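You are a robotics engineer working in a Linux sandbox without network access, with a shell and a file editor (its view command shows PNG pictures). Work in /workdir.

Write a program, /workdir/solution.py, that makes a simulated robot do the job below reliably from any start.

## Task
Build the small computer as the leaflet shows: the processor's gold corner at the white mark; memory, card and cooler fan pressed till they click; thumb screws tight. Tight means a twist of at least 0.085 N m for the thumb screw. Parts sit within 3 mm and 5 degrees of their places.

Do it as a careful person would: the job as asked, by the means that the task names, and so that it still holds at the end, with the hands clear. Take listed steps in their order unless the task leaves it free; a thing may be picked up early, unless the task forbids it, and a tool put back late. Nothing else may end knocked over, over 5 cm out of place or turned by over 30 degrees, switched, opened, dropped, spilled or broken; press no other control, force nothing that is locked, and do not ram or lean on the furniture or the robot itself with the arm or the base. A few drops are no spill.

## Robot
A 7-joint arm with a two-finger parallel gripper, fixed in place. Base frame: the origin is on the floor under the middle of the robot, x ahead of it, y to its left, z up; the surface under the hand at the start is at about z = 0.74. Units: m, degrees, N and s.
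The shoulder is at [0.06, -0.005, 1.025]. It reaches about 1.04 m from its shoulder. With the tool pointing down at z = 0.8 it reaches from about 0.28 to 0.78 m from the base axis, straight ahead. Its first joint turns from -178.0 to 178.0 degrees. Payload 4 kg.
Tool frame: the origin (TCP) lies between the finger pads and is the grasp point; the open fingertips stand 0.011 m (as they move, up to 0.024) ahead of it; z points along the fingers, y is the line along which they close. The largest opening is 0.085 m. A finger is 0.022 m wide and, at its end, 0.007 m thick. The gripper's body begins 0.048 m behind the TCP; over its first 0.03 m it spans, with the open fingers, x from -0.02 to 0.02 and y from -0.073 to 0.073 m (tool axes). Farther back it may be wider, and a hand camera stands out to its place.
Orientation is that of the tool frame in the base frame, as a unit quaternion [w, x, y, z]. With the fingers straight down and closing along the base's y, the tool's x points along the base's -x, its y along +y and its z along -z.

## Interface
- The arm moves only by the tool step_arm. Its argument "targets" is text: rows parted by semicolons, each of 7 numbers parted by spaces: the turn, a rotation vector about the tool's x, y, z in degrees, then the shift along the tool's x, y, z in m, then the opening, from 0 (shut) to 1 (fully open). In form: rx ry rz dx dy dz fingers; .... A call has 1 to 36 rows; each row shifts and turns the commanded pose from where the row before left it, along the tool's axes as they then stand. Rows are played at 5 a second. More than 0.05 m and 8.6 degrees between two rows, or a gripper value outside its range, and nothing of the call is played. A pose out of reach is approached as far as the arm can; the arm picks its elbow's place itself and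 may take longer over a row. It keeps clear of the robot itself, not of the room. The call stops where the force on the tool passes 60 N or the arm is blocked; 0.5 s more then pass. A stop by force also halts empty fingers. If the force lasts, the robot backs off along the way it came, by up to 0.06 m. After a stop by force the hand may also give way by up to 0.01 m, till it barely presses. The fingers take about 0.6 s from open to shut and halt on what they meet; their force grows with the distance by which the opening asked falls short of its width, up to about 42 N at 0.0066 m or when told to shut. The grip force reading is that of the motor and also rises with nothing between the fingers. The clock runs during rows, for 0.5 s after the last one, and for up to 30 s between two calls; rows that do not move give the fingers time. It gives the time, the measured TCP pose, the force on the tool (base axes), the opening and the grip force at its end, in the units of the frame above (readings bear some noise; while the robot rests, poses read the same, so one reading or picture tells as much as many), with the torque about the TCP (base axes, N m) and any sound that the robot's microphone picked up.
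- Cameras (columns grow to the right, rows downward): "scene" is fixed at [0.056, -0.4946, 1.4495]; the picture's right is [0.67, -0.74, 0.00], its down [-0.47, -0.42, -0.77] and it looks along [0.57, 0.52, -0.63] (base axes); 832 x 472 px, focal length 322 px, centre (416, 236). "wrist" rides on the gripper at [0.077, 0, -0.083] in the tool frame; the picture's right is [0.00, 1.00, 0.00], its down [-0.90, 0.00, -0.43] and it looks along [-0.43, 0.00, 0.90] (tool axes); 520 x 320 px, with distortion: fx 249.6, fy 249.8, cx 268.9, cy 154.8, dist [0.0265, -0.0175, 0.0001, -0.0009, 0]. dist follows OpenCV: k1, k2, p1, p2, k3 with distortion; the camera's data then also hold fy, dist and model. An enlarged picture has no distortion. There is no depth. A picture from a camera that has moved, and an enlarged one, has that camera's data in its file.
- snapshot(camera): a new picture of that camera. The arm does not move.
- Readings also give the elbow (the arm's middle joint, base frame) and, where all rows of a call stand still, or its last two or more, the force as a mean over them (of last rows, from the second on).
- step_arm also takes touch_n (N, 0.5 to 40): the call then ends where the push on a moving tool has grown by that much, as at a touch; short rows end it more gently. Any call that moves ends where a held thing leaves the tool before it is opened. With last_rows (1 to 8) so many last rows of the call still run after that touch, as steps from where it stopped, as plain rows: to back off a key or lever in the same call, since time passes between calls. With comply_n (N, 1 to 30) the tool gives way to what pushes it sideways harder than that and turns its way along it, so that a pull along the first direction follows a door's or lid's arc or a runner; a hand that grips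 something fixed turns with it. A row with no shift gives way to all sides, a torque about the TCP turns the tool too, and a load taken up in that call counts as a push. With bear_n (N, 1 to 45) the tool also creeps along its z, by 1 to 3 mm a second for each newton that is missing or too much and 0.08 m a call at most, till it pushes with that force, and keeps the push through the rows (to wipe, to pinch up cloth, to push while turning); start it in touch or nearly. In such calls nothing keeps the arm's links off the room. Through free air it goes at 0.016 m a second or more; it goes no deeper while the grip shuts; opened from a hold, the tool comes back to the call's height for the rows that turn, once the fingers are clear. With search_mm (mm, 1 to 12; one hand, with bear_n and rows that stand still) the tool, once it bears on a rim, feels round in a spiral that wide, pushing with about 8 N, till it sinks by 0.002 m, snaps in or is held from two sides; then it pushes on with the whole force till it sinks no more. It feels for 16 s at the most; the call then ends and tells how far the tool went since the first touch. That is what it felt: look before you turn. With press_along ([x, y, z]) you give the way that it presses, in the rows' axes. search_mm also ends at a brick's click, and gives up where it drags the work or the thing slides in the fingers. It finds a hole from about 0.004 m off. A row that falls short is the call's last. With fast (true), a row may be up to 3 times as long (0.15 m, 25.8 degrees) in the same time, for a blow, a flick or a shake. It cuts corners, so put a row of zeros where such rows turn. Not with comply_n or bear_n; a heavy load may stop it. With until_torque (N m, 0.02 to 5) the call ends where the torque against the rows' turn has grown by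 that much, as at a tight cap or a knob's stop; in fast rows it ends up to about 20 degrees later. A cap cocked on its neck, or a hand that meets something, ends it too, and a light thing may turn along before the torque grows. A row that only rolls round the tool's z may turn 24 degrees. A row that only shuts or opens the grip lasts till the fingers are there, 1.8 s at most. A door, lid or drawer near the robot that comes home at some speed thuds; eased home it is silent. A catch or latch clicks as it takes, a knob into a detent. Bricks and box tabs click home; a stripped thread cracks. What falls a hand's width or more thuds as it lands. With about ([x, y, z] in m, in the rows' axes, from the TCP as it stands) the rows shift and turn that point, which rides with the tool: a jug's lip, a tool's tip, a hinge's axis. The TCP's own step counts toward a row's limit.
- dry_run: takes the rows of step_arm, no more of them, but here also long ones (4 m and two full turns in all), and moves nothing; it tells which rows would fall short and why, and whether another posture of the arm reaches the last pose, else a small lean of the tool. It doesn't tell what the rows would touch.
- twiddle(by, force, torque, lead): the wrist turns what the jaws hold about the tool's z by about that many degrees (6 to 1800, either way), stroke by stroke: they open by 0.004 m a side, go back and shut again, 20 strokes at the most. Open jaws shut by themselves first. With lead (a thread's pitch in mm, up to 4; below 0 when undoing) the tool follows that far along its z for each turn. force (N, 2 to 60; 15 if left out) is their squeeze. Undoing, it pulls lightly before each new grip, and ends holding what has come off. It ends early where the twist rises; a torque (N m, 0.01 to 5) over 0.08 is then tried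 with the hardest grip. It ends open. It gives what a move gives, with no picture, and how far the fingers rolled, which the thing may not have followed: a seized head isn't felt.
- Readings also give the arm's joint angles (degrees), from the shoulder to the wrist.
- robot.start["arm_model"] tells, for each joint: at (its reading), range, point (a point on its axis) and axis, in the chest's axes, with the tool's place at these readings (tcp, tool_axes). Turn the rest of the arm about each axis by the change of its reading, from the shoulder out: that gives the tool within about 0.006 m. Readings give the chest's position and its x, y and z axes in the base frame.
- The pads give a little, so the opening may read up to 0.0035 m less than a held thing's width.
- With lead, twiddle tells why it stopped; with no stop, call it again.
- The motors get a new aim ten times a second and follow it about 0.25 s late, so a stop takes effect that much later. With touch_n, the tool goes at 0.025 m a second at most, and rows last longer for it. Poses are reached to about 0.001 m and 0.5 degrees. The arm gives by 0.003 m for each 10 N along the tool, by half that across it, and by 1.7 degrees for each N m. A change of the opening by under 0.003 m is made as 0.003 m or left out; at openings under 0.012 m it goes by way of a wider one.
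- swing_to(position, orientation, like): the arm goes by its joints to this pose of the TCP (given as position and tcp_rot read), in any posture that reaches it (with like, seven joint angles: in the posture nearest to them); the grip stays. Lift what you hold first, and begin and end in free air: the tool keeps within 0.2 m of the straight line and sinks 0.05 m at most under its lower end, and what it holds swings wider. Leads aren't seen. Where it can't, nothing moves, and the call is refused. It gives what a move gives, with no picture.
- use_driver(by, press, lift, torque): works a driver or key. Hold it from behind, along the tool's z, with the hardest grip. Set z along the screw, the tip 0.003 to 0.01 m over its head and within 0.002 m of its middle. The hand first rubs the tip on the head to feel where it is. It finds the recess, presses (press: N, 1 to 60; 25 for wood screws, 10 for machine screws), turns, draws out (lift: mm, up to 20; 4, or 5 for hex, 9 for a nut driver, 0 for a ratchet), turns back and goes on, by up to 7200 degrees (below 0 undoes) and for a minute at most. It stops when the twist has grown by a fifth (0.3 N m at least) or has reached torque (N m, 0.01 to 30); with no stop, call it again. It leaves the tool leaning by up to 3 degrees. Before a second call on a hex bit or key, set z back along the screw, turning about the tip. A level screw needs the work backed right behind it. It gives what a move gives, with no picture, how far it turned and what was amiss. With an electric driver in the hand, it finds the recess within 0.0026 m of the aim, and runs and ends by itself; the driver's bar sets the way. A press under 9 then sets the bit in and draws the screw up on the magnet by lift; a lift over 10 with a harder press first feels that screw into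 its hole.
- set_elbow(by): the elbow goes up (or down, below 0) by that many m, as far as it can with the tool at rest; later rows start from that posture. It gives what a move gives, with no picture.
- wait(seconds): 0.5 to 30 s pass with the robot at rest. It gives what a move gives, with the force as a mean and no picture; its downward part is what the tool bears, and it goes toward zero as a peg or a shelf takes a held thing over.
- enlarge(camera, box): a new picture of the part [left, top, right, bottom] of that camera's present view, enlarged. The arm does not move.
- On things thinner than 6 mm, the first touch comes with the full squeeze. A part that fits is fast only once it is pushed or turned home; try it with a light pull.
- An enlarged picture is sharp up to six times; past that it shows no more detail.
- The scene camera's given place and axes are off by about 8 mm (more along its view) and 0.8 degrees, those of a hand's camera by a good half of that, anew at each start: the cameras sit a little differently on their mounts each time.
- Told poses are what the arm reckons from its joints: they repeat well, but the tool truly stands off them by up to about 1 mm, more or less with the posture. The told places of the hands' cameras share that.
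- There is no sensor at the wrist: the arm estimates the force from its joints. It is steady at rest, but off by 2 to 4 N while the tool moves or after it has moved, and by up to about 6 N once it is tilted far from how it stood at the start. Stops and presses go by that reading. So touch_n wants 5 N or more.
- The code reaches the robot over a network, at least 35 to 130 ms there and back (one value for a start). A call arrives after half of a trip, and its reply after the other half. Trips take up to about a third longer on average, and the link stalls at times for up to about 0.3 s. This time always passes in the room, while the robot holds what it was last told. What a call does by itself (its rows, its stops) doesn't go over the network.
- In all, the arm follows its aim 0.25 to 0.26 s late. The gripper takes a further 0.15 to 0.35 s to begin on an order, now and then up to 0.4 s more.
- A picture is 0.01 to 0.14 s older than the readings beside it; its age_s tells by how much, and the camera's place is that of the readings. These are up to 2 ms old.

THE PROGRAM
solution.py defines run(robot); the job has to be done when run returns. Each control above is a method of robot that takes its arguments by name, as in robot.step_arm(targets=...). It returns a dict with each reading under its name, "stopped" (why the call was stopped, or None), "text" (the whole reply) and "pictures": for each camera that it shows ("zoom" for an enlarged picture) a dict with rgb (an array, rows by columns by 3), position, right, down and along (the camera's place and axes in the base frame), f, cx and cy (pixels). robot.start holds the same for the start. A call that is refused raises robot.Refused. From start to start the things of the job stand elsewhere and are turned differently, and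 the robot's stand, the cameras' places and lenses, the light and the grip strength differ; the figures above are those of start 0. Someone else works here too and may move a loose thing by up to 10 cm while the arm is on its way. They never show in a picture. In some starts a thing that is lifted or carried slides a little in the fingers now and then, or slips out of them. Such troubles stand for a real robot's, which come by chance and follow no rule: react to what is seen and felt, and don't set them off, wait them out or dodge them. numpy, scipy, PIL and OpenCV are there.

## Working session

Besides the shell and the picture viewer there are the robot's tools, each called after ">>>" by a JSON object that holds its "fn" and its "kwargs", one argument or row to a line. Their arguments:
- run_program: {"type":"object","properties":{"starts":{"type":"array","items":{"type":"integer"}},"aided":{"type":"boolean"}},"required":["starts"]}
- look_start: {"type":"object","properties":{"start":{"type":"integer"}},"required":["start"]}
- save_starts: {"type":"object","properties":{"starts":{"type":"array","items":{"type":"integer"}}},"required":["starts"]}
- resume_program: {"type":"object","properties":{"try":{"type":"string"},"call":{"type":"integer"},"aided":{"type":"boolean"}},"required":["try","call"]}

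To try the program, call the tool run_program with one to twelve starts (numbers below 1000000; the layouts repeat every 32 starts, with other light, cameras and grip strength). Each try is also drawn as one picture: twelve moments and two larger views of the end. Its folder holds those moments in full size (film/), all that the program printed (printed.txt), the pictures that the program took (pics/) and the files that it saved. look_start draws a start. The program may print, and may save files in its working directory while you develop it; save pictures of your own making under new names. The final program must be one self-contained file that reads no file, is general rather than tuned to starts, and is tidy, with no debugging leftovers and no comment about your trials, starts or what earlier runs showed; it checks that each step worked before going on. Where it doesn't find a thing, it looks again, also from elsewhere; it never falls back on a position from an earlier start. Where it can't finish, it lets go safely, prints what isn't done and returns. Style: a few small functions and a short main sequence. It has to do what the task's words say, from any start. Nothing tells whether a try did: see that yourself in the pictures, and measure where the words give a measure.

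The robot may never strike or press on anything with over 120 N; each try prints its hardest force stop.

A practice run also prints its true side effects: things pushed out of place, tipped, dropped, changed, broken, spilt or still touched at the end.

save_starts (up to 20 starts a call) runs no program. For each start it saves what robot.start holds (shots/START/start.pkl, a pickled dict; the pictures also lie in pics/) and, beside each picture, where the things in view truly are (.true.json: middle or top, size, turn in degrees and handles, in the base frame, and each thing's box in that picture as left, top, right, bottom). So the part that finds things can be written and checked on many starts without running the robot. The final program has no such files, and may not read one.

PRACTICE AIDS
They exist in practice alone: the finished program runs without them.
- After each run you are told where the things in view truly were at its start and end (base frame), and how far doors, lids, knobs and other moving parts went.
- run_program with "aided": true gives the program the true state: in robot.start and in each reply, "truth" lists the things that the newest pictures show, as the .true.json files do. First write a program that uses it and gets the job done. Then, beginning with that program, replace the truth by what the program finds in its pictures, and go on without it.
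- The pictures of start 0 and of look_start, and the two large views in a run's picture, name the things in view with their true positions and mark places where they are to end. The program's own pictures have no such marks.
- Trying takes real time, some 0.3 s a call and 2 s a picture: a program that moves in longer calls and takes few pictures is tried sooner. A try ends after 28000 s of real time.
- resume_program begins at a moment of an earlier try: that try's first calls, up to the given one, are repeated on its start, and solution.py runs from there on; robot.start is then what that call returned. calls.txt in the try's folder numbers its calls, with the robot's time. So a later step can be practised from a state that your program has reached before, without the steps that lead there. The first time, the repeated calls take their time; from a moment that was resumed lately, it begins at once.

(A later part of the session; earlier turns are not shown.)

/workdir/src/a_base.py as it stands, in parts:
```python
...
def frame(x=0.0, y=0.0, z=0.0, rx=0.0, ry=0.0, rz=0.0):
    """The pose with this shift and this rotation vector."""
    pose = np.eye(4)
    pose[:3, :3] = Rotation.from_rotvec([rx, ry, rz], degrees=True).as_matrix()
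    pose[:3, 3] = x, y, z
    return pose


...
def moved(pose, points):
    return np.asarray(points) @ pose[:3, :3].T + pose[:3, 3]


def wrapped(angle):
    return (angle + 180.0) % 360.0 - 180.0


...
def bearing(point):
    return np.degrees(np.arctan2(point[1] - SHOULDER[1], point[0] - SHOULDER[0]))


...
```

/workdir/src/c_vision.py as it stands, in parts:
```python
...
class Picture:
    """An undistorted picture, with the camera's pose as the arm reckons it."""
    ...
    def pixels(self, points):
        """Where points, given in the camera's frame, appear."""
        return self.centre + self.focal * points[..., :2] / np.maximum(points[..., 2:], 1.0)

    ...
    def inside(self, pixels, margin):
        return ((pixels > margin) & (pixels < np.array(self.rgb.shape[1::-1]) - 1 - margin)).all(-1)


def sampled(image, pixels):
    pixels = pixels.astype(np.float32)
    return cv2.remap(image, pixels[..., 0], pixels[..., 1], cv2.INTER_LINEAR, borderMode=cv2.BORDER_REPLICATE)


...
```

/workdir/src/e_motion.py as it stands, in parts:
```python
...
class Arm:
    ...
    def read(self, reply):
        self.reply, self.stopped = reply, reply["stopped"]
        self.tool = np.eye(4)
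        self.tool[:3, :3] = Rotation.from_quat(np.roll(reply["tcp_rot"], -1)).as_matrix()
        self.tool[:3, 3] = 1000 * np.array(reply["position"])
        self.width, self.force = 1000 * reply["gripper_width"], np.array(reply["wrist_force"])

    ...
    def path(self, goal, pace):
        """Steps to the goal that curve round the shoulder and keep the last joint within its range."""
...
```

>>> {"fn": "run_program", "kwargs": {
  "starts": [0,1,2,3,4,5,6,7,8,9],
  "aided": true
}}

```text
start 0: the program ran to its end; ended at 39 s after 62 calls; force stops 0; side effects: none; picture: runs/010_start0/film.png
truly, at the start (base frame, m): small mainboard middle [0.582, 0.369, 0.768], turned -102.0 degrees; new processor middle [0.318, 0.219, 0.756], turned -98.0 degrees; small heatsink middle [0.412, 0.343, 0.757], turned 149.0 degrees; slim power unit middle [0.51, -0.156, 0.761], turned -93.0 degrees; twin drive cage middle [0.721, -0.215, 0.763], turned 124.0 degrees; small hard drive middle [0.644, -0.339, 0.78], turned -111.0 degrees; small hard drive middle [0.632, -0.371, 0.78], turned -111.0 degrees; white case fan middle [0.409, -0.421, 0.77], turned -38.0 degrees; thumb screw middle [0.32, 0.069, 0.763], turned -62.0 degrees; thumb screw middle [0.34, 0.032, 0.763], turned -62.0 degrees; thumb screw middle [0.359, -0.005, 0.763], turned -62.0 degrees; cooler fan middle [0.416, 0.493, 0.747], turned -117.0 degrees; blue memory module middle [0.364, -0.177, 0.76], turned -105.0 degrees; blue memory module middle [0.395, -0.185, 0.76], turned -105.0 degrees; network card middle [0.353, -0.086, 0.769], turned -90.0 degrees; memory stand middle [0.38, -0.181, 0.746], turned -105.0 degrees
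truly, at the end (base frame, m): small mainboard middle [0.582, 0.369, 0.768], turned -102.0 degrees; new processor middle [0.318, 0.219, 0.756], turned -98.0 degrees; small heatsink middle [0.412, 0.343, 0.757], turned 149.0 degrees; slim power unit middle [0.51, -0.156, 0.761], turned -93.0 degrees; twin drive cage middle [0.721, -0.215, 0.763], turned 124.0 degrees; small hard drive middle [0.644, -0.339, 0.78], turned -111.0 degrees; small hard drive middle [0.632, -0.371, 0.78], turned -111.0 degrees; white case fan middle [0.409, -0.421, 0.77], turned -38.0 degrees; thumb screw middle [0.32, 0.069, 0.763], turned -62.0 degrees; thumb screw middle [0.34, 0.032, 0.763], turned -62.0 degrees; thumb screw middle [0.359, -0.005, 0.763], turned -62.0 degrees; cooler fan middle [0.416, 0.493, 0.747], turned -117.0 degrees; blue memory module middle [0.364, -0.177, 0.76], turned -105.0 degrees; blue memory module middle [0.395, -0.185, 0.76], turned -105.0 degrees; network card middle [0.353, -0.086, 0.769], turned -90.0 degrees
0 [-0.3   0.33  0.19 -0.13 -0.14  0.04] [59.7, -4.3, -23.0, 116.2, -3.6, 42.5, 4.1] 11.5 9
1 [ 0.4  -0.21 -0.58 -0.12  0.21  0.1 ] [39.5, -4.6, -5.0, 116.8, -0.7, 42.2, 0.7] 14.7 12
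2 [ 0.82 -0.73  0.5   0.06 -0.42 -0.51] [19.3, -4.7, 13.4, 116.8, 1.8, 42.7, -1.2] 17.9 16
3 [-1.96  0.55  0.29  0.04  0.14  0.09] [3.7, -7.2, 35.1, 118.4, 8.0, 42.1, -7.7] 21.1 20
4 [-0.12  1.34  0.28 -0.21 -0.14  0.24] [-21.1, 35.3, 36.5, 68.0, -27.5, 58.5, 17.1] 24.1 23
5 [ 0.64 -0.52 -1.36  0.44  0.28  0.18] [0.6, 34.0, 29.9, 68.2, -23.1, 56.9, 14.6] 27.1 26
6 [-0.9  -0.19  1.45 -0.19 -0.36 -0.15] [23.7, 34.0, 25.9, 67.6, -19.3, 56.9, 12.3] 30.0 29
7 [-0.59 -0.04 -0.5  -0.25  0.08 -0.14] [45.6, 33.0, 19.5, 68.1, -14.3, 55.3, 9.2] 33.0 32
8 [ 0.43  0.76 -0.24  0.4   0.2   0.18] [66.6, 32.7, 13.0, 67.7, -10.4, 55.0, 6.8] 36.0 34
9 [-10.28  23.78  -7.32  -0.48   2.04   1.98] [86.5, 29.8, 6.5, 72.9, -5.5, 50.1, 3.9] 39.0 38

start 1: the program ran to its end; ended at 39 s after 62 calls; force stops 0; side effects: none; picture: runs/010_start1/film.png
truly, at the start (base frame, m): small mainboard middle [0.169, 0.642, 0.768], turned -42.0 degrees; new processor middle [0.189, 0.369, 0.756], turned -20.0 degrees; small heatsink middle [0.118, 0.464, 0.757], turned 137.0 degrees; slim power unit middle [0.475, 0.024, 0.761], turned 41.0 degrees; twin drive cage middle [0.567, 0.265, 0.763], turned -22.0 degrees; small hard drive middle [0.693, 0.149, 0.78], turned -52.0 degrees; small hard drive middle [0.713, 0.122, 0.78], turned -52.0 degrees; white case fan middle [0.825, 0.222, 0.77], turned -140.0 degrees; thumb screw middle [0.248, 0.322, 0.763], turned -43.0 degrees; thumb screw middle [0.278, 0.294, 0.763], turned -43.0 degrees; thumb screw middle [0.309, 0.265, 0.763], turned -43.0 degrees; cooler fan middle [-0.022, 0.545, 0.747], turned -9.0 degrees; blue memory module middle [0.514, 0.108, 0.76], turned -61.0 degrees; blue memory module middle [0.542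, 0.123, 0.76], turned -61.0 degrees; network card middle [0.386, 0.189, 0.769], turned -40.0 degrees; memory stand middle [0.528, 0.116, 0.746], turned -61.0 degrees
truly, at the end (base frame, m): small mainboard middle [0.169, 0.642, 0.768], turned -42.0 degrees; small heatsink middle [0.118, 0.464, 0.757], turned 137.0 degrees; twin drive cage middle [0.567, 0.265, 0.763], turned -22.0 degrees; small hard drive middle [0.693, 0.149, 0.78], turned -52.0 degrees; small hard drive middle [0.713, 0.122, 0.78], turned -52.0 degrees; white case fan middle [0.825, 0.222, 0.77], turned -140.0 degrees; cooler fan middle [-0.022, 0.545, 0.747], turned -9.0 degrees
0 [-0.21 -0.17 -0.1   0.02 -0.14  0.07] [58.1, -4.3, -24.4, 116.2, -4.1, 42.4, 4.5] 10.1 8
1 [ 1.08 -0.35 -0.37  0.17  0.17 -0.05] [38.0, -4.4, -6.1, 116.7, -1.4, 42.1, 1.7] 13.4 12
2 [ 0.62 -0.17 -0.37 -0.03 -0.09 -0.17] [17.9, -4.9, 12.1, 117.0, 1.9, 42.5, -1.6] 16.7 16
3 [-0.88 -0.71 -0.64  0.11  0.    0.11] [3.1, -7.0, 34.5, 117.9, 7.4, 42.6, -7.3] 20.1 19
4 [ 0.8   1.12  0.05  0.08  0.16 -0.02] [-21.5, 35.0, 35.7, 68.2, -27.3, 57.9, 17.3] 23.2 22
5 [ 0.63 -0.64  0.52  0.07 -0.11 -0.02] [1.6, 34.7, 31.7, 67.7, -23.9, 57.6, 14.9] 26.3 26
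6 [-0.57 -0.06  1.17 -0.22 -0.25 -0.05] [23.3, 33.8, 25.0, 67.7, -18.5, 56.5, 11.7] 29.5 29
7 [ 0.82  0.13 -0.05 -0.25  0.08 -0.14] [45.3, 33.1, 19.2, 67.7, -14.3, 55.5, 9.3] 32.6 32
8 [ 0.61  0.14 -0.93 -0.23  0.37  0.14] [66.7, 32.6, 12.4, 67.7, -9.1, 54.7, 5.7] 35.8 35
9 [ 0.26 -0.15 -1.87  0.22 -0.15 -0.05] [87.8, 32.6, 5.6, 67.0, -4.6, 55.3, 3.1] 38.9 38

start 2: the program ran to its end; ended at 42 s after 62 calls; force stops 0; side effects: none; picture: runs/010_start2/film.png
truly, at the start (base frame, m): small mainboard middle [0.312, 0.593, 0.768], turned -45.0 degrees; new processor middle [0.205, 0.314, 0.756], turned -52.0 degrees; small heatsink middle [0.249, 0.429, 0.757], turned -139.0 degrees; slim power unit middle [0.823, 0.25, 0.761], turned -125.0 degrees; twin drive cage middle [0.701, -0.066, 0.763], turned 36.0 degrees; small hard drive middle [0.727, 0.201, 0.78], turned -76.0 degrees; small hard drive middle [0.735, 0.168, 0.78], turned -76.0 degrees; white case fan middle [0.727, 0.061, 0.77], turned -122.0 degrees; thumb screw middle [0.326, 0.277, 0.763], turned -42.0 degrees; thumb screw middle [0.357, 0.249, 0.763], turned -42.0 degrees; thumb screw middle [0.388, 0.221, 0.763], turned -42.0 degrees; cooler fan middle [0.143, 0.527, 0.747], turned 69.0 degrees; blue memory module middle [0.565, 0.09, 0.76], turned -52.0 degrees; blue memory module middle [0.59, 0.11, 0.76], turned -52.0 degrees; network card middle [0.455, 0.08, 0.769], turned -53.0 degrees; card stand middle [0.456, 0.09, 0.746], turned 37.0 degrees
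truly, at the end (base frame, m): small mainboard middle [0.312, 0.593, 0.768], turned -45.0 degrees; new processor middle [0.205, 0.314, 0.756], turned -52.0 degrees; small heatsink middle [0.249, 0.429, 0.757], turned -139.0 degrees; slim power unit middle [0.823, 0.25, 0.761], turned -125.0 degrees; twin drive cage middle [0.701, -0.066, 0.763], turned 36.0 degrees; small hard drive middle [0.727, 0.201, 0.78], turned -76.0 degrees; small hard drive middle [0.735, 0.168, 0.78], turned -76.0 degrees; white case fan middle [0.727, 0.061, 0.77], turned -122.0 degrees; thumb screw middle [0.326, 0.277, 0.763], turned -42.0 degrees; thumb screw middle [0.357, 0.249, 0.763], turned -42.0 degrees; thumb screw middle [0.388, 0.221, 0.763], turned -42.0 degrees; cooler fan middle [0.143, 0.527, 0.747], turned 69.0 degrees; blue memory module middle [0.565, 0.09, 0.76], turned -52.0 degrees; blue memory module middle [0.59, 0.11, 0.76], turned -52.0 degrees; network card middle [0.455, 0.08, 0.769], turned -53.0 degrees
0 [ 0.56 -0.74  0.04  0.07  0.21 -0.08] [56.7, -4.4, -25.6, 116.4, -4.4, 42.1, 5.0] 11.4 9
1 [-0.82  1.27 -0.17 -0.14  0.04 -0.12] [36.6, -4.5, -7.3, 116.9, -1.2, 42.2, 1.7] 14.9 13
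2 [-1.71 -0.26 -0.37  0.09  0.04  0.32] [22.7, -5.5, 16.5, 117.8, 2.8, 42.0, -2.9] 18.4 16
3 [ 0.2  -0.01 -0.35 -0.13  0.1  -0.31] [2.2, -6.7, 33.6, 117.8, 7.6, 42.5, -7.2] 21.8 19
4 [-0.76  0.76  1.41 -0.15 -0.4   0.1 ] [-21.0, 35.6, 36.9, 67.8, -27.8, 58.9, 17.3] 25.1 23
5 [ 1.07  0.16 -0.15 -0.28  0.15  0.13] [1.5, 34.4, 31.2, 67.9, -23.3, 57.2, 14.5] 28.5 27
6 [-0.58 -0.48 -1.71  0.1   0.25 -0.1 ] [23.1, 33.2, 24.5, 68.3, -18.4, 56.0, 11.8] 31.8 30
7 [-0.44 -0.2  -0.54  0.1  -0.05  0.08] [44.6, 33.0, 18.1, 67.8, -13.8, 55.6, 8.8] 35.0 34
8 [-0.47  0.18 -0.22  0.03 -0.18 -0.17] [66.5, 32.8, 12.3, 67.3, -9.2, 55.4, 6.1] 38.4 37
9 [-0.04  0.12 -0.24  0.05 -0.05  0.33] [87.9, 32.7, 5.7, 67.3, -4.4, 54.8, 2.7] 41.6 40

start 3: the program ran to its end; ended at 44 s after 62 calls; force stops 0; side effects: none; picture: runs/010_start3/film.png
truly, at the start (base frame, m): small mainboard middle [0.254, 0.658, 0.768], turned -41.0 degrees; new processor middle [0.188, 0.381, 0.756], turned -25.0 degrees; small heatsink middle [0.165, 0.515, 0.757], turned 174.0 degrees; slim power unit middle [0.644, 0.361, 0.761], turned -134.0 degrees; twin drive cage middle [0.713, 0.221, 0.763], turned -59.0 degrees; small hard drive middle [0.796, 0.176, 0.78], turned -12.0 degrees; small hard drive middle [0.829, 0.169, 0.78], turned -12.0 degrees; white case fan middle [0.596, -0.063, 0.77], turned -47.0 degrees; thumb screw middle [0.307, 0.289, 0.763], turned -60.0 degrees; thumb screw middle [0.328, 0.253, 0.763], turned -60.0 degrees; thumb screw middle [0.349, 0.217, 0.763], turned -60.0 degrees; cooler fan middle [0.054, 0.664, 0.747], turned 8.0 degrees; blue memory module middle [0.529, 0.077, 0.76], turned -74.0 degrees; blue memory module middle [0.56, 0.086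, 0.76], turned -74.0 degrees; network card middle [0.373, 0.144, 0.769], turned -33.0 degrees; small computer case middle [0.433, 0.372, 0.775], turned -45.0 degrees
truly, at the end (base frame, m): small mainboard middle [0.254, 0.658, 0.768], turned -41.0 degrees; new processor middle [0.188, 0.381, 0.756], turned -25.0 degrees; small heatsink middle [0.165, 0.515, 0.757], turned 174.0 degrees; slim power unit middle [0.644, 0.361, 0.761], turned -134.0 degrees; twin drive cage middle [0.713, 0.221, 0.763], turned -59.0 degrees; small hard drive middle [0.796, 0.176, 0.78], turned -12.0 degrees; small hard drive middle [0.829, 0.169, 0.78], turned -12.0 degrees; white case fan middle [0.596, -0.063, 0.77], turned -47.0 degrees; thumb screw middle [0.307, 0.289, 0.763], turned -60.0 degrees; thumb screw middle [0.328, 0.253, 0.763], turned -60.0 degrees; thumb screw middle [0.349, 0.217, 0.763], turned -60.0 degrees; cooler fan middle [0.054, 0.664, 0.747], turned 8.0 degrees; blue memory module middle [0.529, 0.077, 0.76], turned -74.0 degrees; blue memory module middle [0.56, 0.086, 0.76], turned -74.0 degrees; network card middle [0.373, 0.144, 0.769], turned -33.0 degrees; processor rest middle [0.188, 0.381, 0.747], turned -25.0 degrees
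0 [-0.46 -0.33 -0.77 -0.13 -0.14  0.04] [57.9, -4.4, -24.7, 116.2, -3.9, 42.6, 4.3] 9.9 8
1 [ 0.29 -1.27  2.46  0.58  0.2  -0.22] [37.8, -4.2, -6.1, 117.1, -2.1, 41.6, 2.7] 13.7 12
2 [-0.92  0.76 -1.54 -0.1  -0.19  0.16] [17.6, -5.2, 11.8, 117.1, 2.1, 42.7, -2.0] 17.5 15
3 [-0.18  0.17 -0.97 -0.24 -0.    0.03] [1.7, -6.8, 33.1, 117.8, 7.6, 42.7, -7.5] 21.2 19
4 [-0.1  -0.51  0.28  0.12  0.15 -0.17] [-21.8, 34.8, 34.6, 68.4, -26.2, 57.6, 16.7] 24.7 23
5 [ 1.24  0.21 -0.96  0.23 -0.04  0.37] [-0.3, 34.1, 28.3, 67.6, -21.7, 57.2, 13.5] 28.4 27
6 [-0.97  0.33  0.43 -0.35 -0.04 -0.07] [21.9, 33.3, 22.0, 68.1, -16.0, 55.7, 10.3] 31.9 30
7 [-0.26 -0.59 -0.57 -0.05 -0.11 -0.21] [43.5, 32.9, 15.9, 67.5, -12.0, 55.6, 7.9] 35.5 34
8 [ 0.53  0.23 -0.63 -0.1   0.17  0.06] [65.2, 32.6, 9.7, 67.7, -7.2, 54.6, 4.6] 39.1 38
9 [-0.33  0.06 -0.82 -0.03  0.12 -0.02] [86.4, 32.5, 2.8, 67.4, -2.1, 54.6, 1.4] 42.7 42

start 4: the program ran to its end; ended at 39 s after 62 calls; force stops 0; side effects: none; picture: runs/010_start4/film.png
truly, at the start (base frame, m): small mainboard middle [0.331, 0.62, 0.768], turned -27.0 degrees; new processor middle [0.298, 0.346, 0.756], turned -68.0 degrees; small heatsink middle [0.219, 0.46, 0.757], turned 14.0 degrees; slim power unit middle [0.713, 0.279, 0.761], turned -45.0 degrees; twin drive cage middle [0.78, 0.214, 0.763], turned -64.0 degrees; small hard drive middle [0.818, 0.109, 0.78], turned -77.0 degrees; small hard drive middle [0.826, 0.076, 0.78], turned -77.0 degrees; white case fan middle [0.724, 0.011, 0.77], turned 121.0 degrees; thumb screw middle [0.378, 0.293, 0.763], turned -48.0 degrees; thumb screw middle [0.406, 0.262, 0.763], turned -48.0 degrees; thumb screw middle [0.435, 0.231, 0.763], turned -48.0 degrees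; cooler fan middle [0.155, 0.556, 0.747], turned -159.0 degrees; blue memory module middle [0.592, 0.045, 0.76], turned -24.0 degrees; blue memory module middle [0.604, 0.074, 0.76], turned -24.0 degrees; network card middle [0.475, 0.127, 0.769], turned -70.0 degrees; screw stand middle [0.406, 0.262, 0.748], turned -48.0 degrees
truly, at the end (base frame, m): small mainboard middle [0.331, 0.62, 0.768], turned -27.0 degrees; new processor middle [0.298, 0.346, 0.756], turned -68.0 degrees; small heatsink middle [0.219, 0.46, 0.757], turned 14.0 degrees; slim power unit middle [0.713, 0.279, 0.761], turned -45.0 degrees; twin drive cage middle [0.78, 0.214, 0.763], turned -64.0 degrees; small hard drive middle [0.818, 0.109, 0.78], turned -77.0 degrees; small hard drive middle [0.826, 0.076, 0.78], turned -77.0 degrees; white case fan middle [0.724, 0.011, 0.77], turned 121.0 degrees; thumb screw middle [0.406, 0.262, 0.763], turned -48.0 degrees; thumb screw middle [0.435, 0.231, 0.763], turned -48.0 degrees; cooler fan middle [0.155, 0.556, 0.747], turned -159.0 degrees; blue memory module middle [0.592, 0.045, 0.76], turned -24.0 degrees; blue memory module middle [0.604, 0.074, 0.76], turned -24.0 degrees; network card middle [0.475, 0.127, 0.769], turned -70.0 degrees
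0 [-0.46 -0.45 -0.11  0.07  0.02 -0.09] [58.7, -4.4, -23.8, 116.4, -4.1, 42.3, 4.7] 10.0 7
1 [-0.24  0.21  0.11  0.    0.24  0.02] [38.5, -4.6, -5.6, 117.0, -1.2, 42.0, 1.5] 13.3 11
2 [-0.56  0.3  -1.26 -0.34 -0.31  0.22] [18.4, -5.1, 12.2, 117.0, 2.7, 42.9, -2.9] 16.7 14
3 [ 0.56 -0.28  0.16  0.37  0.3  -0.06] [3.4, -7.0, 35.0, 118.1, 7.2, 42.0, -6.8] 20.0 18
4 [-0.61 -0.3   1.15 -0.34 -0.18 -0.31] [-20.9, 35.3, 36.2, 68.1, -27.0, 58.2, 17.1] 23.1 21
5 [ 1.44  0.7  -1.09  0.15 -0.02  0.23] [0.5, 34.4, 30.0, 67.4, -22.9, 57.7, 14.3] 26.3 25
6 [-0.29  0.34  0.42 -0.03 -0.12  0.11] [23.4, 33.7, 25.3, 67.8, -19.0, 56.5, 11.9] 29.4 28
7 [-0.96 -0.48  0.43 -0.42  0.16 -0.07] [45.4, 33.0, 19.0, 68.2, -13.9, 55.1, 8.9] 32.5 31
8 [-1.46  0.14 -1.69  0.42  0.18  0.08] [66.4, 32.3, 12.4, 68.2, -9.9, 54.7, 6.6] 35.8 34
9 [-0.03 -0.02  0.87 -0.18 -0.21 -0.14] [88.3, 32.9, 6.2, 67.1, -4.5, 55.1, 3.0] 38.9 38

start 5: the program ran to its end; ended at 38 s after 62 calls; force stops 0; side effects: none; picture: runs/010_start5/film.png
truly, at the start (base frame, m): small mainboard middle [0.293, 0.6, 0.768], turned -49.0 degrees; new processor middle [0.24, 0.268, 0.756], turned -42.0 degrees; small heatsink middle [0.222, 0.447, 0.757], turned 114.0 degrees; slim power unit middle [0.621, 0.174, 0.761], turned -45.0 degrees; twin drive cage middle [0.674, 0.114, 0.763], turned -35.0 degrees; small hard drive middle [0.749, 0.098, 0.78], turned -46.0 degrees; small hard drive middle [0.772, 0.074, 0.78], turned -46.0 degrees; white case fan middle [0.667, -0.09, 0.77], turned 133.0 degrees; thumb screw middle [0.332, 0.264, 0.763], turned -52.0 degrees; thumb screw middle [0.358, 0.231, 0.763], turned -52.0 degrees; thumb screw middle [0.384, 0.198, 0.763], turned -52.0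 degrees; cooler fan middle [0.153, 0.519, 0.747], turned 158.0 degrees; blue memory module middle [0.514, 0.029, 0.76], turned -75.0 degrees; blue memory module middle [0.545, 0.037, 0.76], turned -75.0 degrees; network card middle [0.441, 0.126, 0.769], turned -47.0 degrees; processor rest middle [0.24, 0.268, 0.747], turned -42.0 degrees
truly, at the end (base frame, m): small mainboard middle [0.293, 0.6, 0.768], turned -49.0 degrees; new processor middle [0.24, 0.268, 0.756], turned -42.0 degrees; small heatsink middle [0.222, 0.447, 0.757], turned 114.0 degrees; slim power unit middle [0.621, 0.174, 0.761], turned -45.0 degrees; twin drive cage middle [0.674, 0.114, 0.763], turned -35.0 degrees; small hard drive middle [0.749, 0.098, 0.78], turned -46.0 degrees; small hard drive middle [0.772, 0.074, 0.78], turned -46.0 degrees; white case fan middle [0.667, -0.09, 0.77], turned 133.0 degrees; thumb screw middle [0.332, 0.264, 0.763], turned -52.0 degrees; thumb screw middle [0.358, 0.231, 0.763], turned -52.0 degrees; thumb screw middle [0.384, 0.198, 0.763], turned -52.0 degrees; cooler fan middle [0.153, 0.519, 0.747], turned 158.0 degrees; blue memory module middle [0.514, 0.029, 0.76], turned -75.0 degrees; blue memory module middle [0.545, 0.037, 0.76], turned -75.0 degrees; network card middle [0.441, 0.126, 0.769], turned -47.0 degrees
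0 [-0.03 -0.07 -0.46  0.02 -0.06 -0.26] [61.2, -4.3, -21.5, 116.3, -3.6, 42.4, 4.4] 9.1 8
1 [-0.35 -0.14  0.83  0.11  0.03 -0.06] [40.8, -4.5, -3.4, 117.1, -1.1, 41.9, 1.6] 12.3 11
2 [-0.67  0.07  0.9  -0.01 -0.3   0.3 ] [20.4, -4.9, 14.5, 117.3, 2.2, 42.4, -2.4] 15.6 15
3 [ 0.21 -0.36  0.76  0.24  0.33  0.03] [4.3, -6.9, 35.8, 118.1, 7.4, 42.0, -7.1] 18.9 18
4 [-0.1  -0.28  0.73  0.03 -0.18 -0.34] [-20.8, 35.4, 36.9, 68.0, -27.9, 58.6, 17.7] 22.0 22
5 [ 0.97  0.01  0.46 -0.02 -0.23  0.31] [1.1, 34.6, 31.0, 67.4, -23.4, 57.7, 14.5] 25.1 25
6 [-0.2   0.37  0.68 -0.17  0.45 -0.04] [23.1, 33.3, 24.5, 68.6, -18.5, 55.3, 11.8] 28.2 28
7 [-0.18 -0.05 -0.2  -0.04 -0.46  0.2 ] [44.5, 33.2, 18.0, 67.2, -13.5, 56.2, 8.4] 31.2 32
8 [-1.83 -0.99 -0.54  0.18  0.28 -0.29] [67.1, 32.3, 13.3, 68.6, -10.4, 54.3, 7.1] 34.3 35
9 [ 0.58 -0.04  0.05  0.01  0.03  0.16] [88.3, 32.8, 6.6, 67.1, -5.2, 55.0, 3.4] 37.4 38

start 6: the program ran to its end; ended at 38 s after 62 calls; force stops 0; side effects: none; picture: runs/010_start6/film.png
truly, at the start (base frame, m): small mainboard middle [0.339, 0.532, 0.768], turned -53.0 degrees; new processor middle [0.288, 0.295, 0.756], turned -31.0 degrees; small heatsink middle [0.209, 0.414, 0.757], turned -51.0 degrees; slim power unit middle [0.67, 0.157, 0.761], turned -41.0 degrees; twin drive cage middle [0.84, 0.2, 0.763], turned 59.0 degrees; small hard drive middle [0.721, 0.052, 0.78], turned -51.0 degrees; small hard drive middle [0.742, 0.025, 0.78], turned -51.0 degrees; white case fan middle [0.679, -0.099, 0.77], turned -174.0 degrees; thumb screw middle [0.338, 0.222, 0.763], turned -32.0 degrees; thumb screw middle [0.373, 0.2, 0.763], turned -32.0 degrees; thumb screw middle [0.409, 0.177, 0.763], turned -32.0 degrees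; cooler fan middle [0.142, 0.528, 0.747], turned 37.0 degrees; blue memory module middle [0.572, -0.019, 0.76], turned -76.0 degrees; blue memory module middle [0.603, -0.011, 0.76], turned -76.0 degrees; network card middle [0.457, 0.107, 0.769], turned -51.0 degrees; processor rest middle [0.288, 0.295, 0.747], turned -31.0 degrees
truly, at the end (base frame, m): small mainboard middle [0.339, 0.532, 0.768], turned -53.0 degrees; new processor middle [0.288, 0.295, 0.756], turned -31.0 degrees; small heatsink middle [0.209, 0.414, 0.757], turned -51.0 degrees; slim power unit middle [0.67, 0.157, 0.761], turned -41.0 degrees; twin drive cage middle [0.84, 0.2, 0.763], turned 59.0 degrees; small hard drive middle [0.721, 0.052, 0.78], turned -51.0 degrees; small hard drive middle [0.742, 0.025, 0.78], turned -51.0 degrees; white case fan middle [0.679, -0.099, 0.77], turned -174.0 degrees; thumb screw middle [0.338, 0.222, 0.763], turned -32.0 degrees; thumb screw middle [0.373, 0.2, 0.763], turned -32.0 degrees; thumb screw middle [0.409, 0.177, 0.763], turned -32.0 degrees; cooler fan middle [0.142, 0.528, 0.747], turned 37.0 degrees; blue memory module middle [0.572, -0.019, 0.76], turned -76.0 degrees; blue memory module middle [0.603, -0.011, 0.76], turned -76.0 degrees; network card middle [0.457, 0.107, 0.769], turned -51.0 degrees
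0 [-0.5   0.15 -0.13 -0.11 -0.04  0.29] [60.9, -4.3, -22.0, 116.3, -3.3, 42.5, 3.4] 8.8 7
1 [ 0.98 -0.71 -0.31  0.17 -0.23 -0.42] [40.6, -4.3, -3.8, 116.5, -1.0, 42.6, 1.5] 12.2 11
2 [-1.55  0.77  0.04 -0.09  0.17  0.04] [20.2, -5.4, 14.1, 117.8, 2.5, 41.9, -2.4] 15.5 14
3 [-1.64 -0.1   0.55  0.02 -0.22  0.2 ] [3.7, -6.8, 35.1, 118.0, 7.6, 42.6, -7.5] 18.8 18
4 [ 0.07  0.07  0.14  0.47  0.14 -0.09] [-21.5, 35.0, 36.0, 68.5, -27.9, 58.0, 17.9] 22.0 22
5 [ 1.08  0.23  1.07 -0.52  0.07  0.08] [1.3, 34.5, 30.7, 67.8, -22.6, 57.0, 14.0] 25.1 25
6 [ 0.48  0.01 -1.54  0.22 -0.21  0.05] [22.5, 33.6, 23.9, 67.3, -18.2, 56.9, 11.5] 28.2 29
7 [ 0.12 -0.23  0.61  0.02  0.07  0.29] [45.3, 33.2, 19.4, 67.8, -14.7, 55.5, 9.0] 31.3 32
8 [-0.74 -0.09  0.53 -0.16 -0.15 -0.05] [67.1, 32.8, 13.2, 67.6, -9.7, 55.1, 6.3] 34.5 35
9 [-1.14 -0.19 -0.32  0.03  0.29 -0.25] [88.4, 32.3, 6.4, 68.2, -4.8, 54.0, 3.4] 37.8 39

start 7: the program ran to its end; ended at 38 s after 62 calls; force stops 0; side effects: none; picture: runs/010_start7/film.png
truly, at the start (base frame, m): small mainboard middle [0.289, 0.627, 0.768], turned -41.0 degrees; new processor middle [0.267, 0.325, 0.756], turned -59.0 degrees; small heatsink middle [0.262, 0.451, 0.757], turned 126.0 degrees; slim power unit middle [0.73, -0.054, 0.761], turned 173.0 degrees; twin drive cage middle [0.684, 0.193, 0.763], turned 115.0 degrees; small hard drive middle [0.821, 0.258, 0.78], turned -53.0 degrees; small hard drive middle [0.842, 0.231, 0.78], turned -53.0 degrees; white case fan middle [0.555, 0.016, 0.77], turned -29.0 degrees; thumb screw middle [0.353, 0.279, 0.763], turned -61.0 degrees; thumb screw middle [0.374, 0.243, 0.763], turned -61.0 degrees; thumb screw middle [0.394, 0.206, 0.763], turned -61.0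 degrees; cooler fan middle [0.091, 0.518, 0.747], turned 79.0 degrees; blue memory module middle [0.59, 0.062, 0.76], turned -44.0 degrees; blue memory module middle [0.612, 0.085, 0.76], turned -44.0 degrees; network card middle [0.426, 0.15, 0.769], turned -43.0 degrees; card stand middle [0.425, 0.159, 0.746], turned 47.0 degrees
truly, at the end (base frame, m): small mainboard middle [0.289, 0.627, 0.768], turned -41.0 degrees; new processor middle [0.267, 0.325, 0.756], turned -59.0 degrees; small heatsink middle [0.262, 0.451, 0.757], turned 126.0 degrees; slim power unit middle [0.73, -0.054, 0.761], turned 173.0 degrees; twin drive cage middle [0.684, 0.193, 0.763], turned 115.0 degrees; small hard drive middle [0.821, 0.258, 0.78], turned -53.0 degrees; small hard drive middle [0.842, 0.231, 0.78], turned -53.0 degrees; white case fan middle [0.555, 0.016, 0.77], turned -29.0 degrees; thumb screw middle [0.353, 0.279, 0.763], turned -61.0 degrees; thumb screw middle [0.374, 0.243, 0.763], turned -61.0 degrees; thumb screw middle [0.394, 0.206, 0.763], turned -61.0 degrees; cooler fan middle [0.091, 0.518, 0.747], turned 79.0 degrees; blue memory module middle [0.59, 0.062, 0.76], turned -44.0 degrees; blue memory module middle [0.612, 0.085, 0.76], turned -44.0 degrees; network card middle [0.426, 0.15, 0.769], turned -43.0 degrees
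0 [-0.79 -0.13 -0.04  0.17  0.03  0.19] [59.3, -4.4, -23.0, 116.4, -4.4, 42.4, 4.9] 9.6 8
1 [ 1.23  0.   -0.52  0.19  0.02 -0.41] [39.2, -4.3, -4.9, 116.5, -1.4, 42.5, 2.1] 12.8 11
2 [-1.78  0.51 -1.07 -0.45  0.15  0.08] [19.0, -5.4, 12.6, 117.6, 3.1, 42.2, -3.1] 16.1 15
3 [-0.17 -0.54  0.14  0.   -0.09 -0.06] [3.3, -6.7, 34.7, 117.8, 7.4, 42.6, -7.2] 19.3 18
4 [-1.52  0.67  0.72  0.15 -0.15  0.32] [-21.4, 35.1, 35.9, 68.4, -27.4, 58.2, 17.2] 22.4 21
5 [-0.01  0.37  0.33 -0.15 -0.08 -0.07] [1.7, 34.6, 31.8, 67.9, -23.8, 57.5, 15.0] 25.4 24
6 [-1.28 -0.07 -0.17 -0.03 -0.12  0.11] [23.6, 33.6, 25.5, 68.1, -19.1, 56.3, 12.0] 28.4 28
7 [-0.84 -0.01 -0.29 -0.01  0.13 -0.2 ] [45.0, 32.9, 18.8, 68.1, -14.2, 55.3, 9.3] 31.5 31
8 [-0.12 -0.33 -0.28 -0.14 -0.26  0.11] [67.0, 32.9, 13.0, 67.2, -9.6, 55.6, 6.0] 34.5 34
9 [-1.21  0.72 -0.46  0.04  0.12 -0.34] [88.0, 32.5, 5.9, 67.7, -4.6, 54.5, 3.4] 37.6 37

start 8: the program ran to its end; ended at 41 s after 62 calls; force stops 0; side effects: none; picture: runs/010_start8/film.png
truly, at the start (base frame, m): small mainboard middle [0.275, 0.62, 0.768], turned -33.0 degrees; new processor middle [0.324, 0.341, 0.756], turned -24.0 degrees; small heatsink middle [0.209, 0.422, 0.757], turned 13.0 degrees; slim power unit middle [0.689, 0.218, 0.761], turned -31.0 degrees; twin drive cage middle [0.845, 0.014, 0.763], turned 75.0 degrees; small hard drive middle [0.817, 0.196, 0.78], turned -55.0 degrees; small hard drive middle [0.836, 0.168, 0.78], turned -55.0 degrees; white case fan middle [0.727, 0.067, 0.77], turned 79.0 degrees; thumb screw middle [0.366, 0.235, 0.763], turned -44.0 degrees; thumb screw middle [0.396, 0.206, 0.763], turned -44.0 degrees; thumb screw middle [0.426, 0.177, 0.763], turned -44.0 degrees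; cooler fan middle [0.149, 0.512, 0.747], turned -30.0 degrees; blue memory module middle [0.574, 0.049, 0.76], turned -41.0 degrees; blue memory module middle [0.595, 0.073, 0.76], turned -41.0 degrees; network card middle [0.491, 0.124, 0.769], turned -49.0 degrees; processor rest middle [0.324, 0.341, 0.747], turned -24.0 degrees
truly, at the end (base frame, m): small mainboard middle [0.275, 0.62, 0.768], turned -33.0 degrees; new processor middle [0.324, 0.341, 0.756], turned -24.0 degrees; small heatsink middle [0.209, 0.422, 0.757], turned 13.0 degrees; slim power unit middle [0.689, 0.218, 0.761], turned -31.0 degrees; twin drive cage middle [0.845, 0.014, 0.763], turned 75.0 degrees; small hard drive middle [0.817, 0.196, 0.78], turned -55.0 degrees; small hard drive middle [0.836, 0.168, 0.78], turned -55.0 degrees; white case fan middle [0.727, 0.067, 0.77], turned 79.0 degrees; thumb screw middle [0.366, 0.235, 0.763], turned -44.0 degrees; thumb screw middle [0.396, 0.206, 0.763], turned -44.0 degrees; thumb screw middle [0.426, 0.177, 0.763], turned -44.0 degrees; cooler fan middle [0.149, 0.512, 0.747], turned -30.0 degrees; blue memory module middle [0.574, 0.049, 0.76], turned -41.0 degrees; blue memory module middle [0.595, 0.073, 0.76], turned -41.0 degrees; network card middle [0.491, 0.124, 0.769], turned -49.0 degrees
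0 [ 0.58 -0.44  0.05  0.15  0.01  0.27] [59.3, -4.3, -23.2, 116.3, -4.1, 42.3, 4.3] 9.8 8
1 [-1.82  1.06 -0.2  -0.09  0.08  0.16] [39.0, -4.7, -5.0, 117.2, -1.1, 42.0, 1.3] 13.4 12
2 [-0.77 -0.67  0.08  0.25  0.07  0.12] [18.9, -5.1, 13.1, 117.5, 1.8, 42.1, -1.7] 16.9 15
3 [ 0.63  0.14 -0.15 -0.15  0.22 -0.06] [3.3, -6.9, 34.6, 118.0, 7.9, 42.3, -7.8] 20.5 19
4 [-1.01  0.14  0.41  0.08  0.04 -0.18] [-21.3, 35.0, 35.8, 68.4, -27.2, 58.0, 17.4] 24.1 23
5 [ 2.08  0.34 -0.23 -0.18 -0.09  0.04] [0.8, 34.5, 30.1, 67.2, -22.6, 57.6, 14.0] 27.4 26
6 [ 1.01 -0.05 -0.74 -0.22  0.1   0.31] [23.3, 33.6, 25.1, 67.8, -18.7, 56.3, 11.5] 30.8 29
7 [ 0.12 -0.48 -1.83  0.31  0.26 -0.16] [44.5, 32.7, 18.1, 68.0, -14.0, 55.4, 9.3] 34.1 33
8 [ 0.23 -0.1  -1.   -0.22 -0.15  0.2 ] [66.7, 32.9, 12.5, 67.1, -9.1, 55.6, 5.5] 37.5 37
9 [-0.35 -0.24 -0.83  0.22  0.43 -0.3 ] [87.5, 32.3, 5.0, 68.1, -4.2, 54.0, 3.2] 40.8 40

start 9: the program ran to its end; ended at 39 s after 62 calls; force stops 0; side effects: none; picture: runs/010_start9/film.png
truly, at the start (base frame, m): small mainboard middle [0.214, 0.666, 0.768], turned -43.0 degrees; new processor middle [0.209, 0.368, 0.756], turned -47.0 degrees; small heatsink middle [0.146, 0.527, 0.757], turned 49.0 degrees; slim power unit middle [0.693, 0.019, 0.761], turned -78.0 degrees; twin drive cage middle [0.67, 0.343, 0.763], turned -17.0 degrees; small hard drive middle [0.716, 0.215, 0.78], turned -43.0 degrees; small hard drive middle [0.741, 0.191, 0.78], turned -43.0 degrees; white case fan middle [0.798, 0.148, 0.77], turned -92.0 degrees; thumb screw middle [0.301, 0.365, 0.763], turned -57.0 degrees; thumb screw middle [0.323, 0.33, 0.763], turned -57.0 degrees; thumb screw middle [0.346, 0.295, 0.763], turned -57.0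 degrees; cooler fan middle [0.046, 0.701, 0.747], turned -31.0 degrees; blue memory module middle [0.571, 0.198, 0.76], turned -8.0 degrees; blue memory module middle [0.576, 0.23, 0.76], turned -8.0 degrees; network card middle [0.409, 0.222, 0.769], turned -32.0 degrees; processor rest middle [0.209, 0.368, 0.747], turned -47.0 degrees
truly, at the end (base frame, m): small mainboard middle [0.214, 0.666, 0.768], turned -43.0 degrees; new processor middle [0.209, 0.368, 0.756], turned -47.0 degrees; small heatsink middle [0.146, 0.527, 0.757], turned 49.0 degrees; slim power unit middle [0.693, 0.019, 0.761], turned -78.0 degrees; twin drive cage middle [0.67, 0.343, 0.763], turned -17.0 degrees; small hard drive middle [0.716, 0.215, 0.78], turned -43.0 degrees; small hard drive middle [0.741, 0.191, 0.78], turned -43.0 degrees; white case fan middle [0.798, 0.148, 0.77], turned -92.0 degrees; thumb screw middle [0.301, 0.365, 0.763], turned -57.0 degrees; thumb screw middle [0.323, 0.33, 0.763], turned -57.0 degrees; thumb screw middle [0.346, 0.295, 0.763], turned -57.0 degrees; cooler fan middle [0.046, 0.701, 0.747], turned -31.0 degrees; blue memory module middle [0.571, 0.198, 0.76], turned -8.0 degrees; blue memory module middle [0.576, 0.23, 0.76], turned -8.0 degrees; network card middle [0.409, 0.222, 0.769], turned -32.0 degrees; processor rest middle [0.209, 0.368, 0.747], turned -47.0 degrees
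0 [ 0.04 -0.28 -0.42  0.14 -0.07 -0.07] [59.5, -4.3, -23.0, 116.2, -4.0, 42.6, 4.7] 8.5 7
1 [-0.41  0.92 -0.86  0.11  0.28  0.05] [39.3, -4.7, -4.7, 117.0, -1.3, 42.1, 1.7] 11.9 10
2 [-0.69  0.3  -0.99 -0.22  0.16  0.13] [19.1, -5.4, 12.9, 117.5, 2.9, 42.2, -2.9] 15.4 14
3 [-0.61  0.31 -0.96 -0.1  -0.05 -0.08] [3.7, -7.0, 35.0, 117.9, 7.9, 42.7, -7.6] 18.8 17
4 [ 0.47 -0.41 -0.11 -0.11  0.08  0.15] [-21.1, 35.2, 36.1, 68.1, -27.2, 58.1, 16.9] 22.0 21
5 [-0.7  -0.12 -0.22  0.07 -0.11 -0.02] [0.8, 34.1, 30.0, 68.1, -22.7, 57.1, 14.4] 25.3 25
6 [-0.83  0.32 -1.28  0.12  0.   -0.09] [22.5, 33.3, 23.6, 68.0, -18.0, 56.2, 11.7] 28.5 28
7 [ 0.49  0.33  0.9  -0.17  0.12 -0.01] [44.4, 33.1, 17.5, 67.7, -13.0, 55.3, 8.3] 31.7 32
8 [-0.1   0.16  0.06 -0.09 -0.08  0.07] [66.8, 32.9, 12.8, 67.4, -9.5, 55.3, 5.9] 35.0 36
9 [ 0.29 -0.09 -0.75  0.18 -0.06 -0.23] [88.1, 32.7, 6.2, 67.1, -5.0, 55.2, 3.6] 38.2 40
```

```bash
cd /workdir; cat runs/010_start0/calls.txt | tail -8; ls runs/010_start0/film runs/010_start0/pics | head -30; du -sh runs/010_start0
```

```text
55 36.2 s enlarge
56 36.2 s enlarge
57 39.0 s step_arm
58 39.0 s enlarge
59 39.1 s enlarge
60 39.1 s enlarge
61 39.2 s enlarge
62 39.2 s enlarge
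runs/010_start0/film:
00_0s.png
01_10s.png
02_10s.png
03_18s.png
04_18s.png
05_24s.png
06_24s.png
07_30s.png
08_30s.png
09_36s.png
10_36s.png
11_39s.png

runs/010_start0/pics:
000_scene.json
000_scene.png
000_wrist.json
000_wrist.png
005_zoom.json
005_zoom.png
006_zoom.json
006_zoom.png
007_zoom.json
007_zoom.png
008_zoom.json
008_zoom.png
009_zoom.json
009_zoom.png
011_zoom.json
26M	runs/010_start0
```

View /workdir/runs/010_start0/film.png

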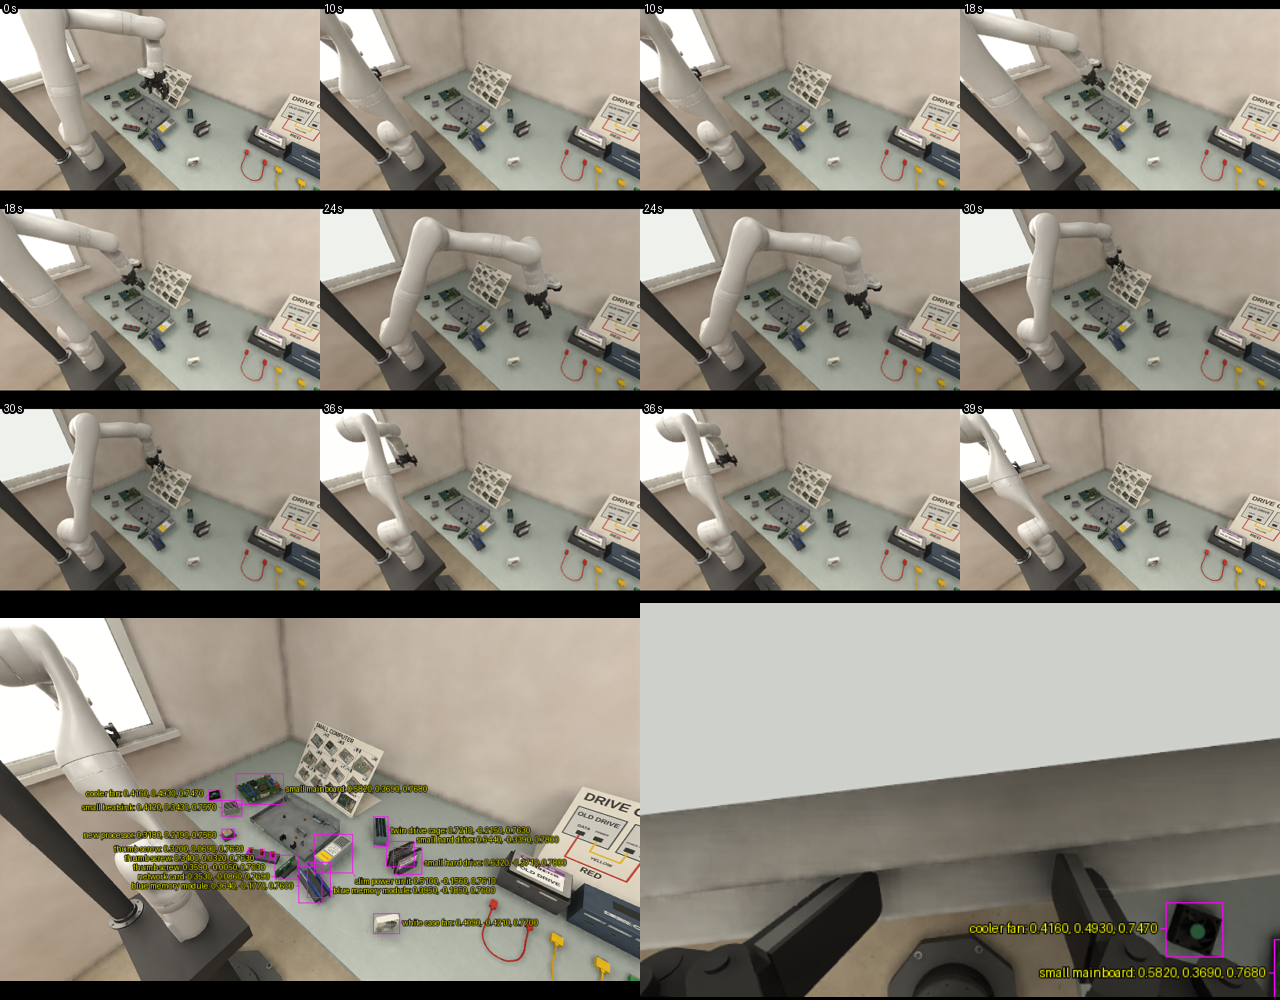

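```bash
cd /workdir
cat > dev/sv.py <<'E'
import pickle,sys,glob
for f in ('a_base','b_models','c_vision','e_motion'): exec(open(f'/workdir/src/{f}.py').read())
sys.path.insert(0,'/workdir/tmp'); from mm import M
np.set_printoptions(suppress=True,linewidth=200)
def load(path):
    out,truth=pickle.load(open(path,'rb'))
    for o in out:
        for p in o['pics']: p['rgb']=cv2.imdecode(p['rgb'],1)
    T={}
    for t in truth:
        L=T.setdefault(t['name'],[])
        if not any(norm(np.array(t['centre'])-u['centre'])<.005 for u in L): L.append(t)
    return out,T
E
cat > tmp/a2.py <<'E'
exec(open('/workdir/dev/sv.py').read())
ims=[]
for s in range(10):
    out,T=load(f'runs/010_start{s}/survey.pkl')
    c=T['small computer case'][0]; C=frame(*1000*np.array(c['centre'][:2]),740,rz=c['yaw'])
    X,Y=np.meshgrid(np.arange(-650,850,3.),np.arange(500,-600,-3.)); P=moved(C,np.stack([X,Y,0*X],-1))
    best=np.full(X.shape,9.);im=np.zeros(X.shape+(3,))
    for o in out:
        p=Picture(o['pics'][0],np.eye(4)); uv=p.pixels(moved(inv(p.pose),P)); d=norm((uv-[260,110])/[300,200],axis=-1)+9*~p.inside(uv,1)+3*(uv[...,1]>190)
        m=d<best; best[m]=d[m]; im[m]=sampled(p.rgb,uv)[m]
    im=im[...,::-1].astype(np.uint8).copy(); r=moved(inv(C),SHOULDER); cv2.circle(im,(int((r[0]+650)/3),int((500-r[1])/3)),5,(0,0,255),-1); ims.append(im)
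    print(s,'case r %.0f b %.0f yaw %.0f'%(norm((C[:3,3]-SHOULDER)[:2]),bearing(C[:3,3]),c['yaw']),[(n[:12],moved(inv(C),1000*np.array(t['centre'])).round().tolist(),wrapped(t['yaw']-c['yaw']),t['size'],t.get('tilt')) for n in T if 'leaf' in n for t in T[n]])
print(T.keys())
M(ims,w=500,h=367,c=4)
E
python tmp/a2.py
```

```text
0 case r 463 b 7 yaw -90 [('leaflet', [-44.0, 319.0, 133.0], -9.0, [0.42, 0.193, 0.265], 0)]Traceback (most recent call last):
  File "/workdir/tmp/a2.py", line 5, in <module>
    c=T['small computer case'][0]; C=frame(*1000*np.array(c['centre'][:2]),740,rz=c['yaw'])
      ~^^^^^^^^^^^^^^^^^^^^^^^
KeyError: 'small computer case'
```

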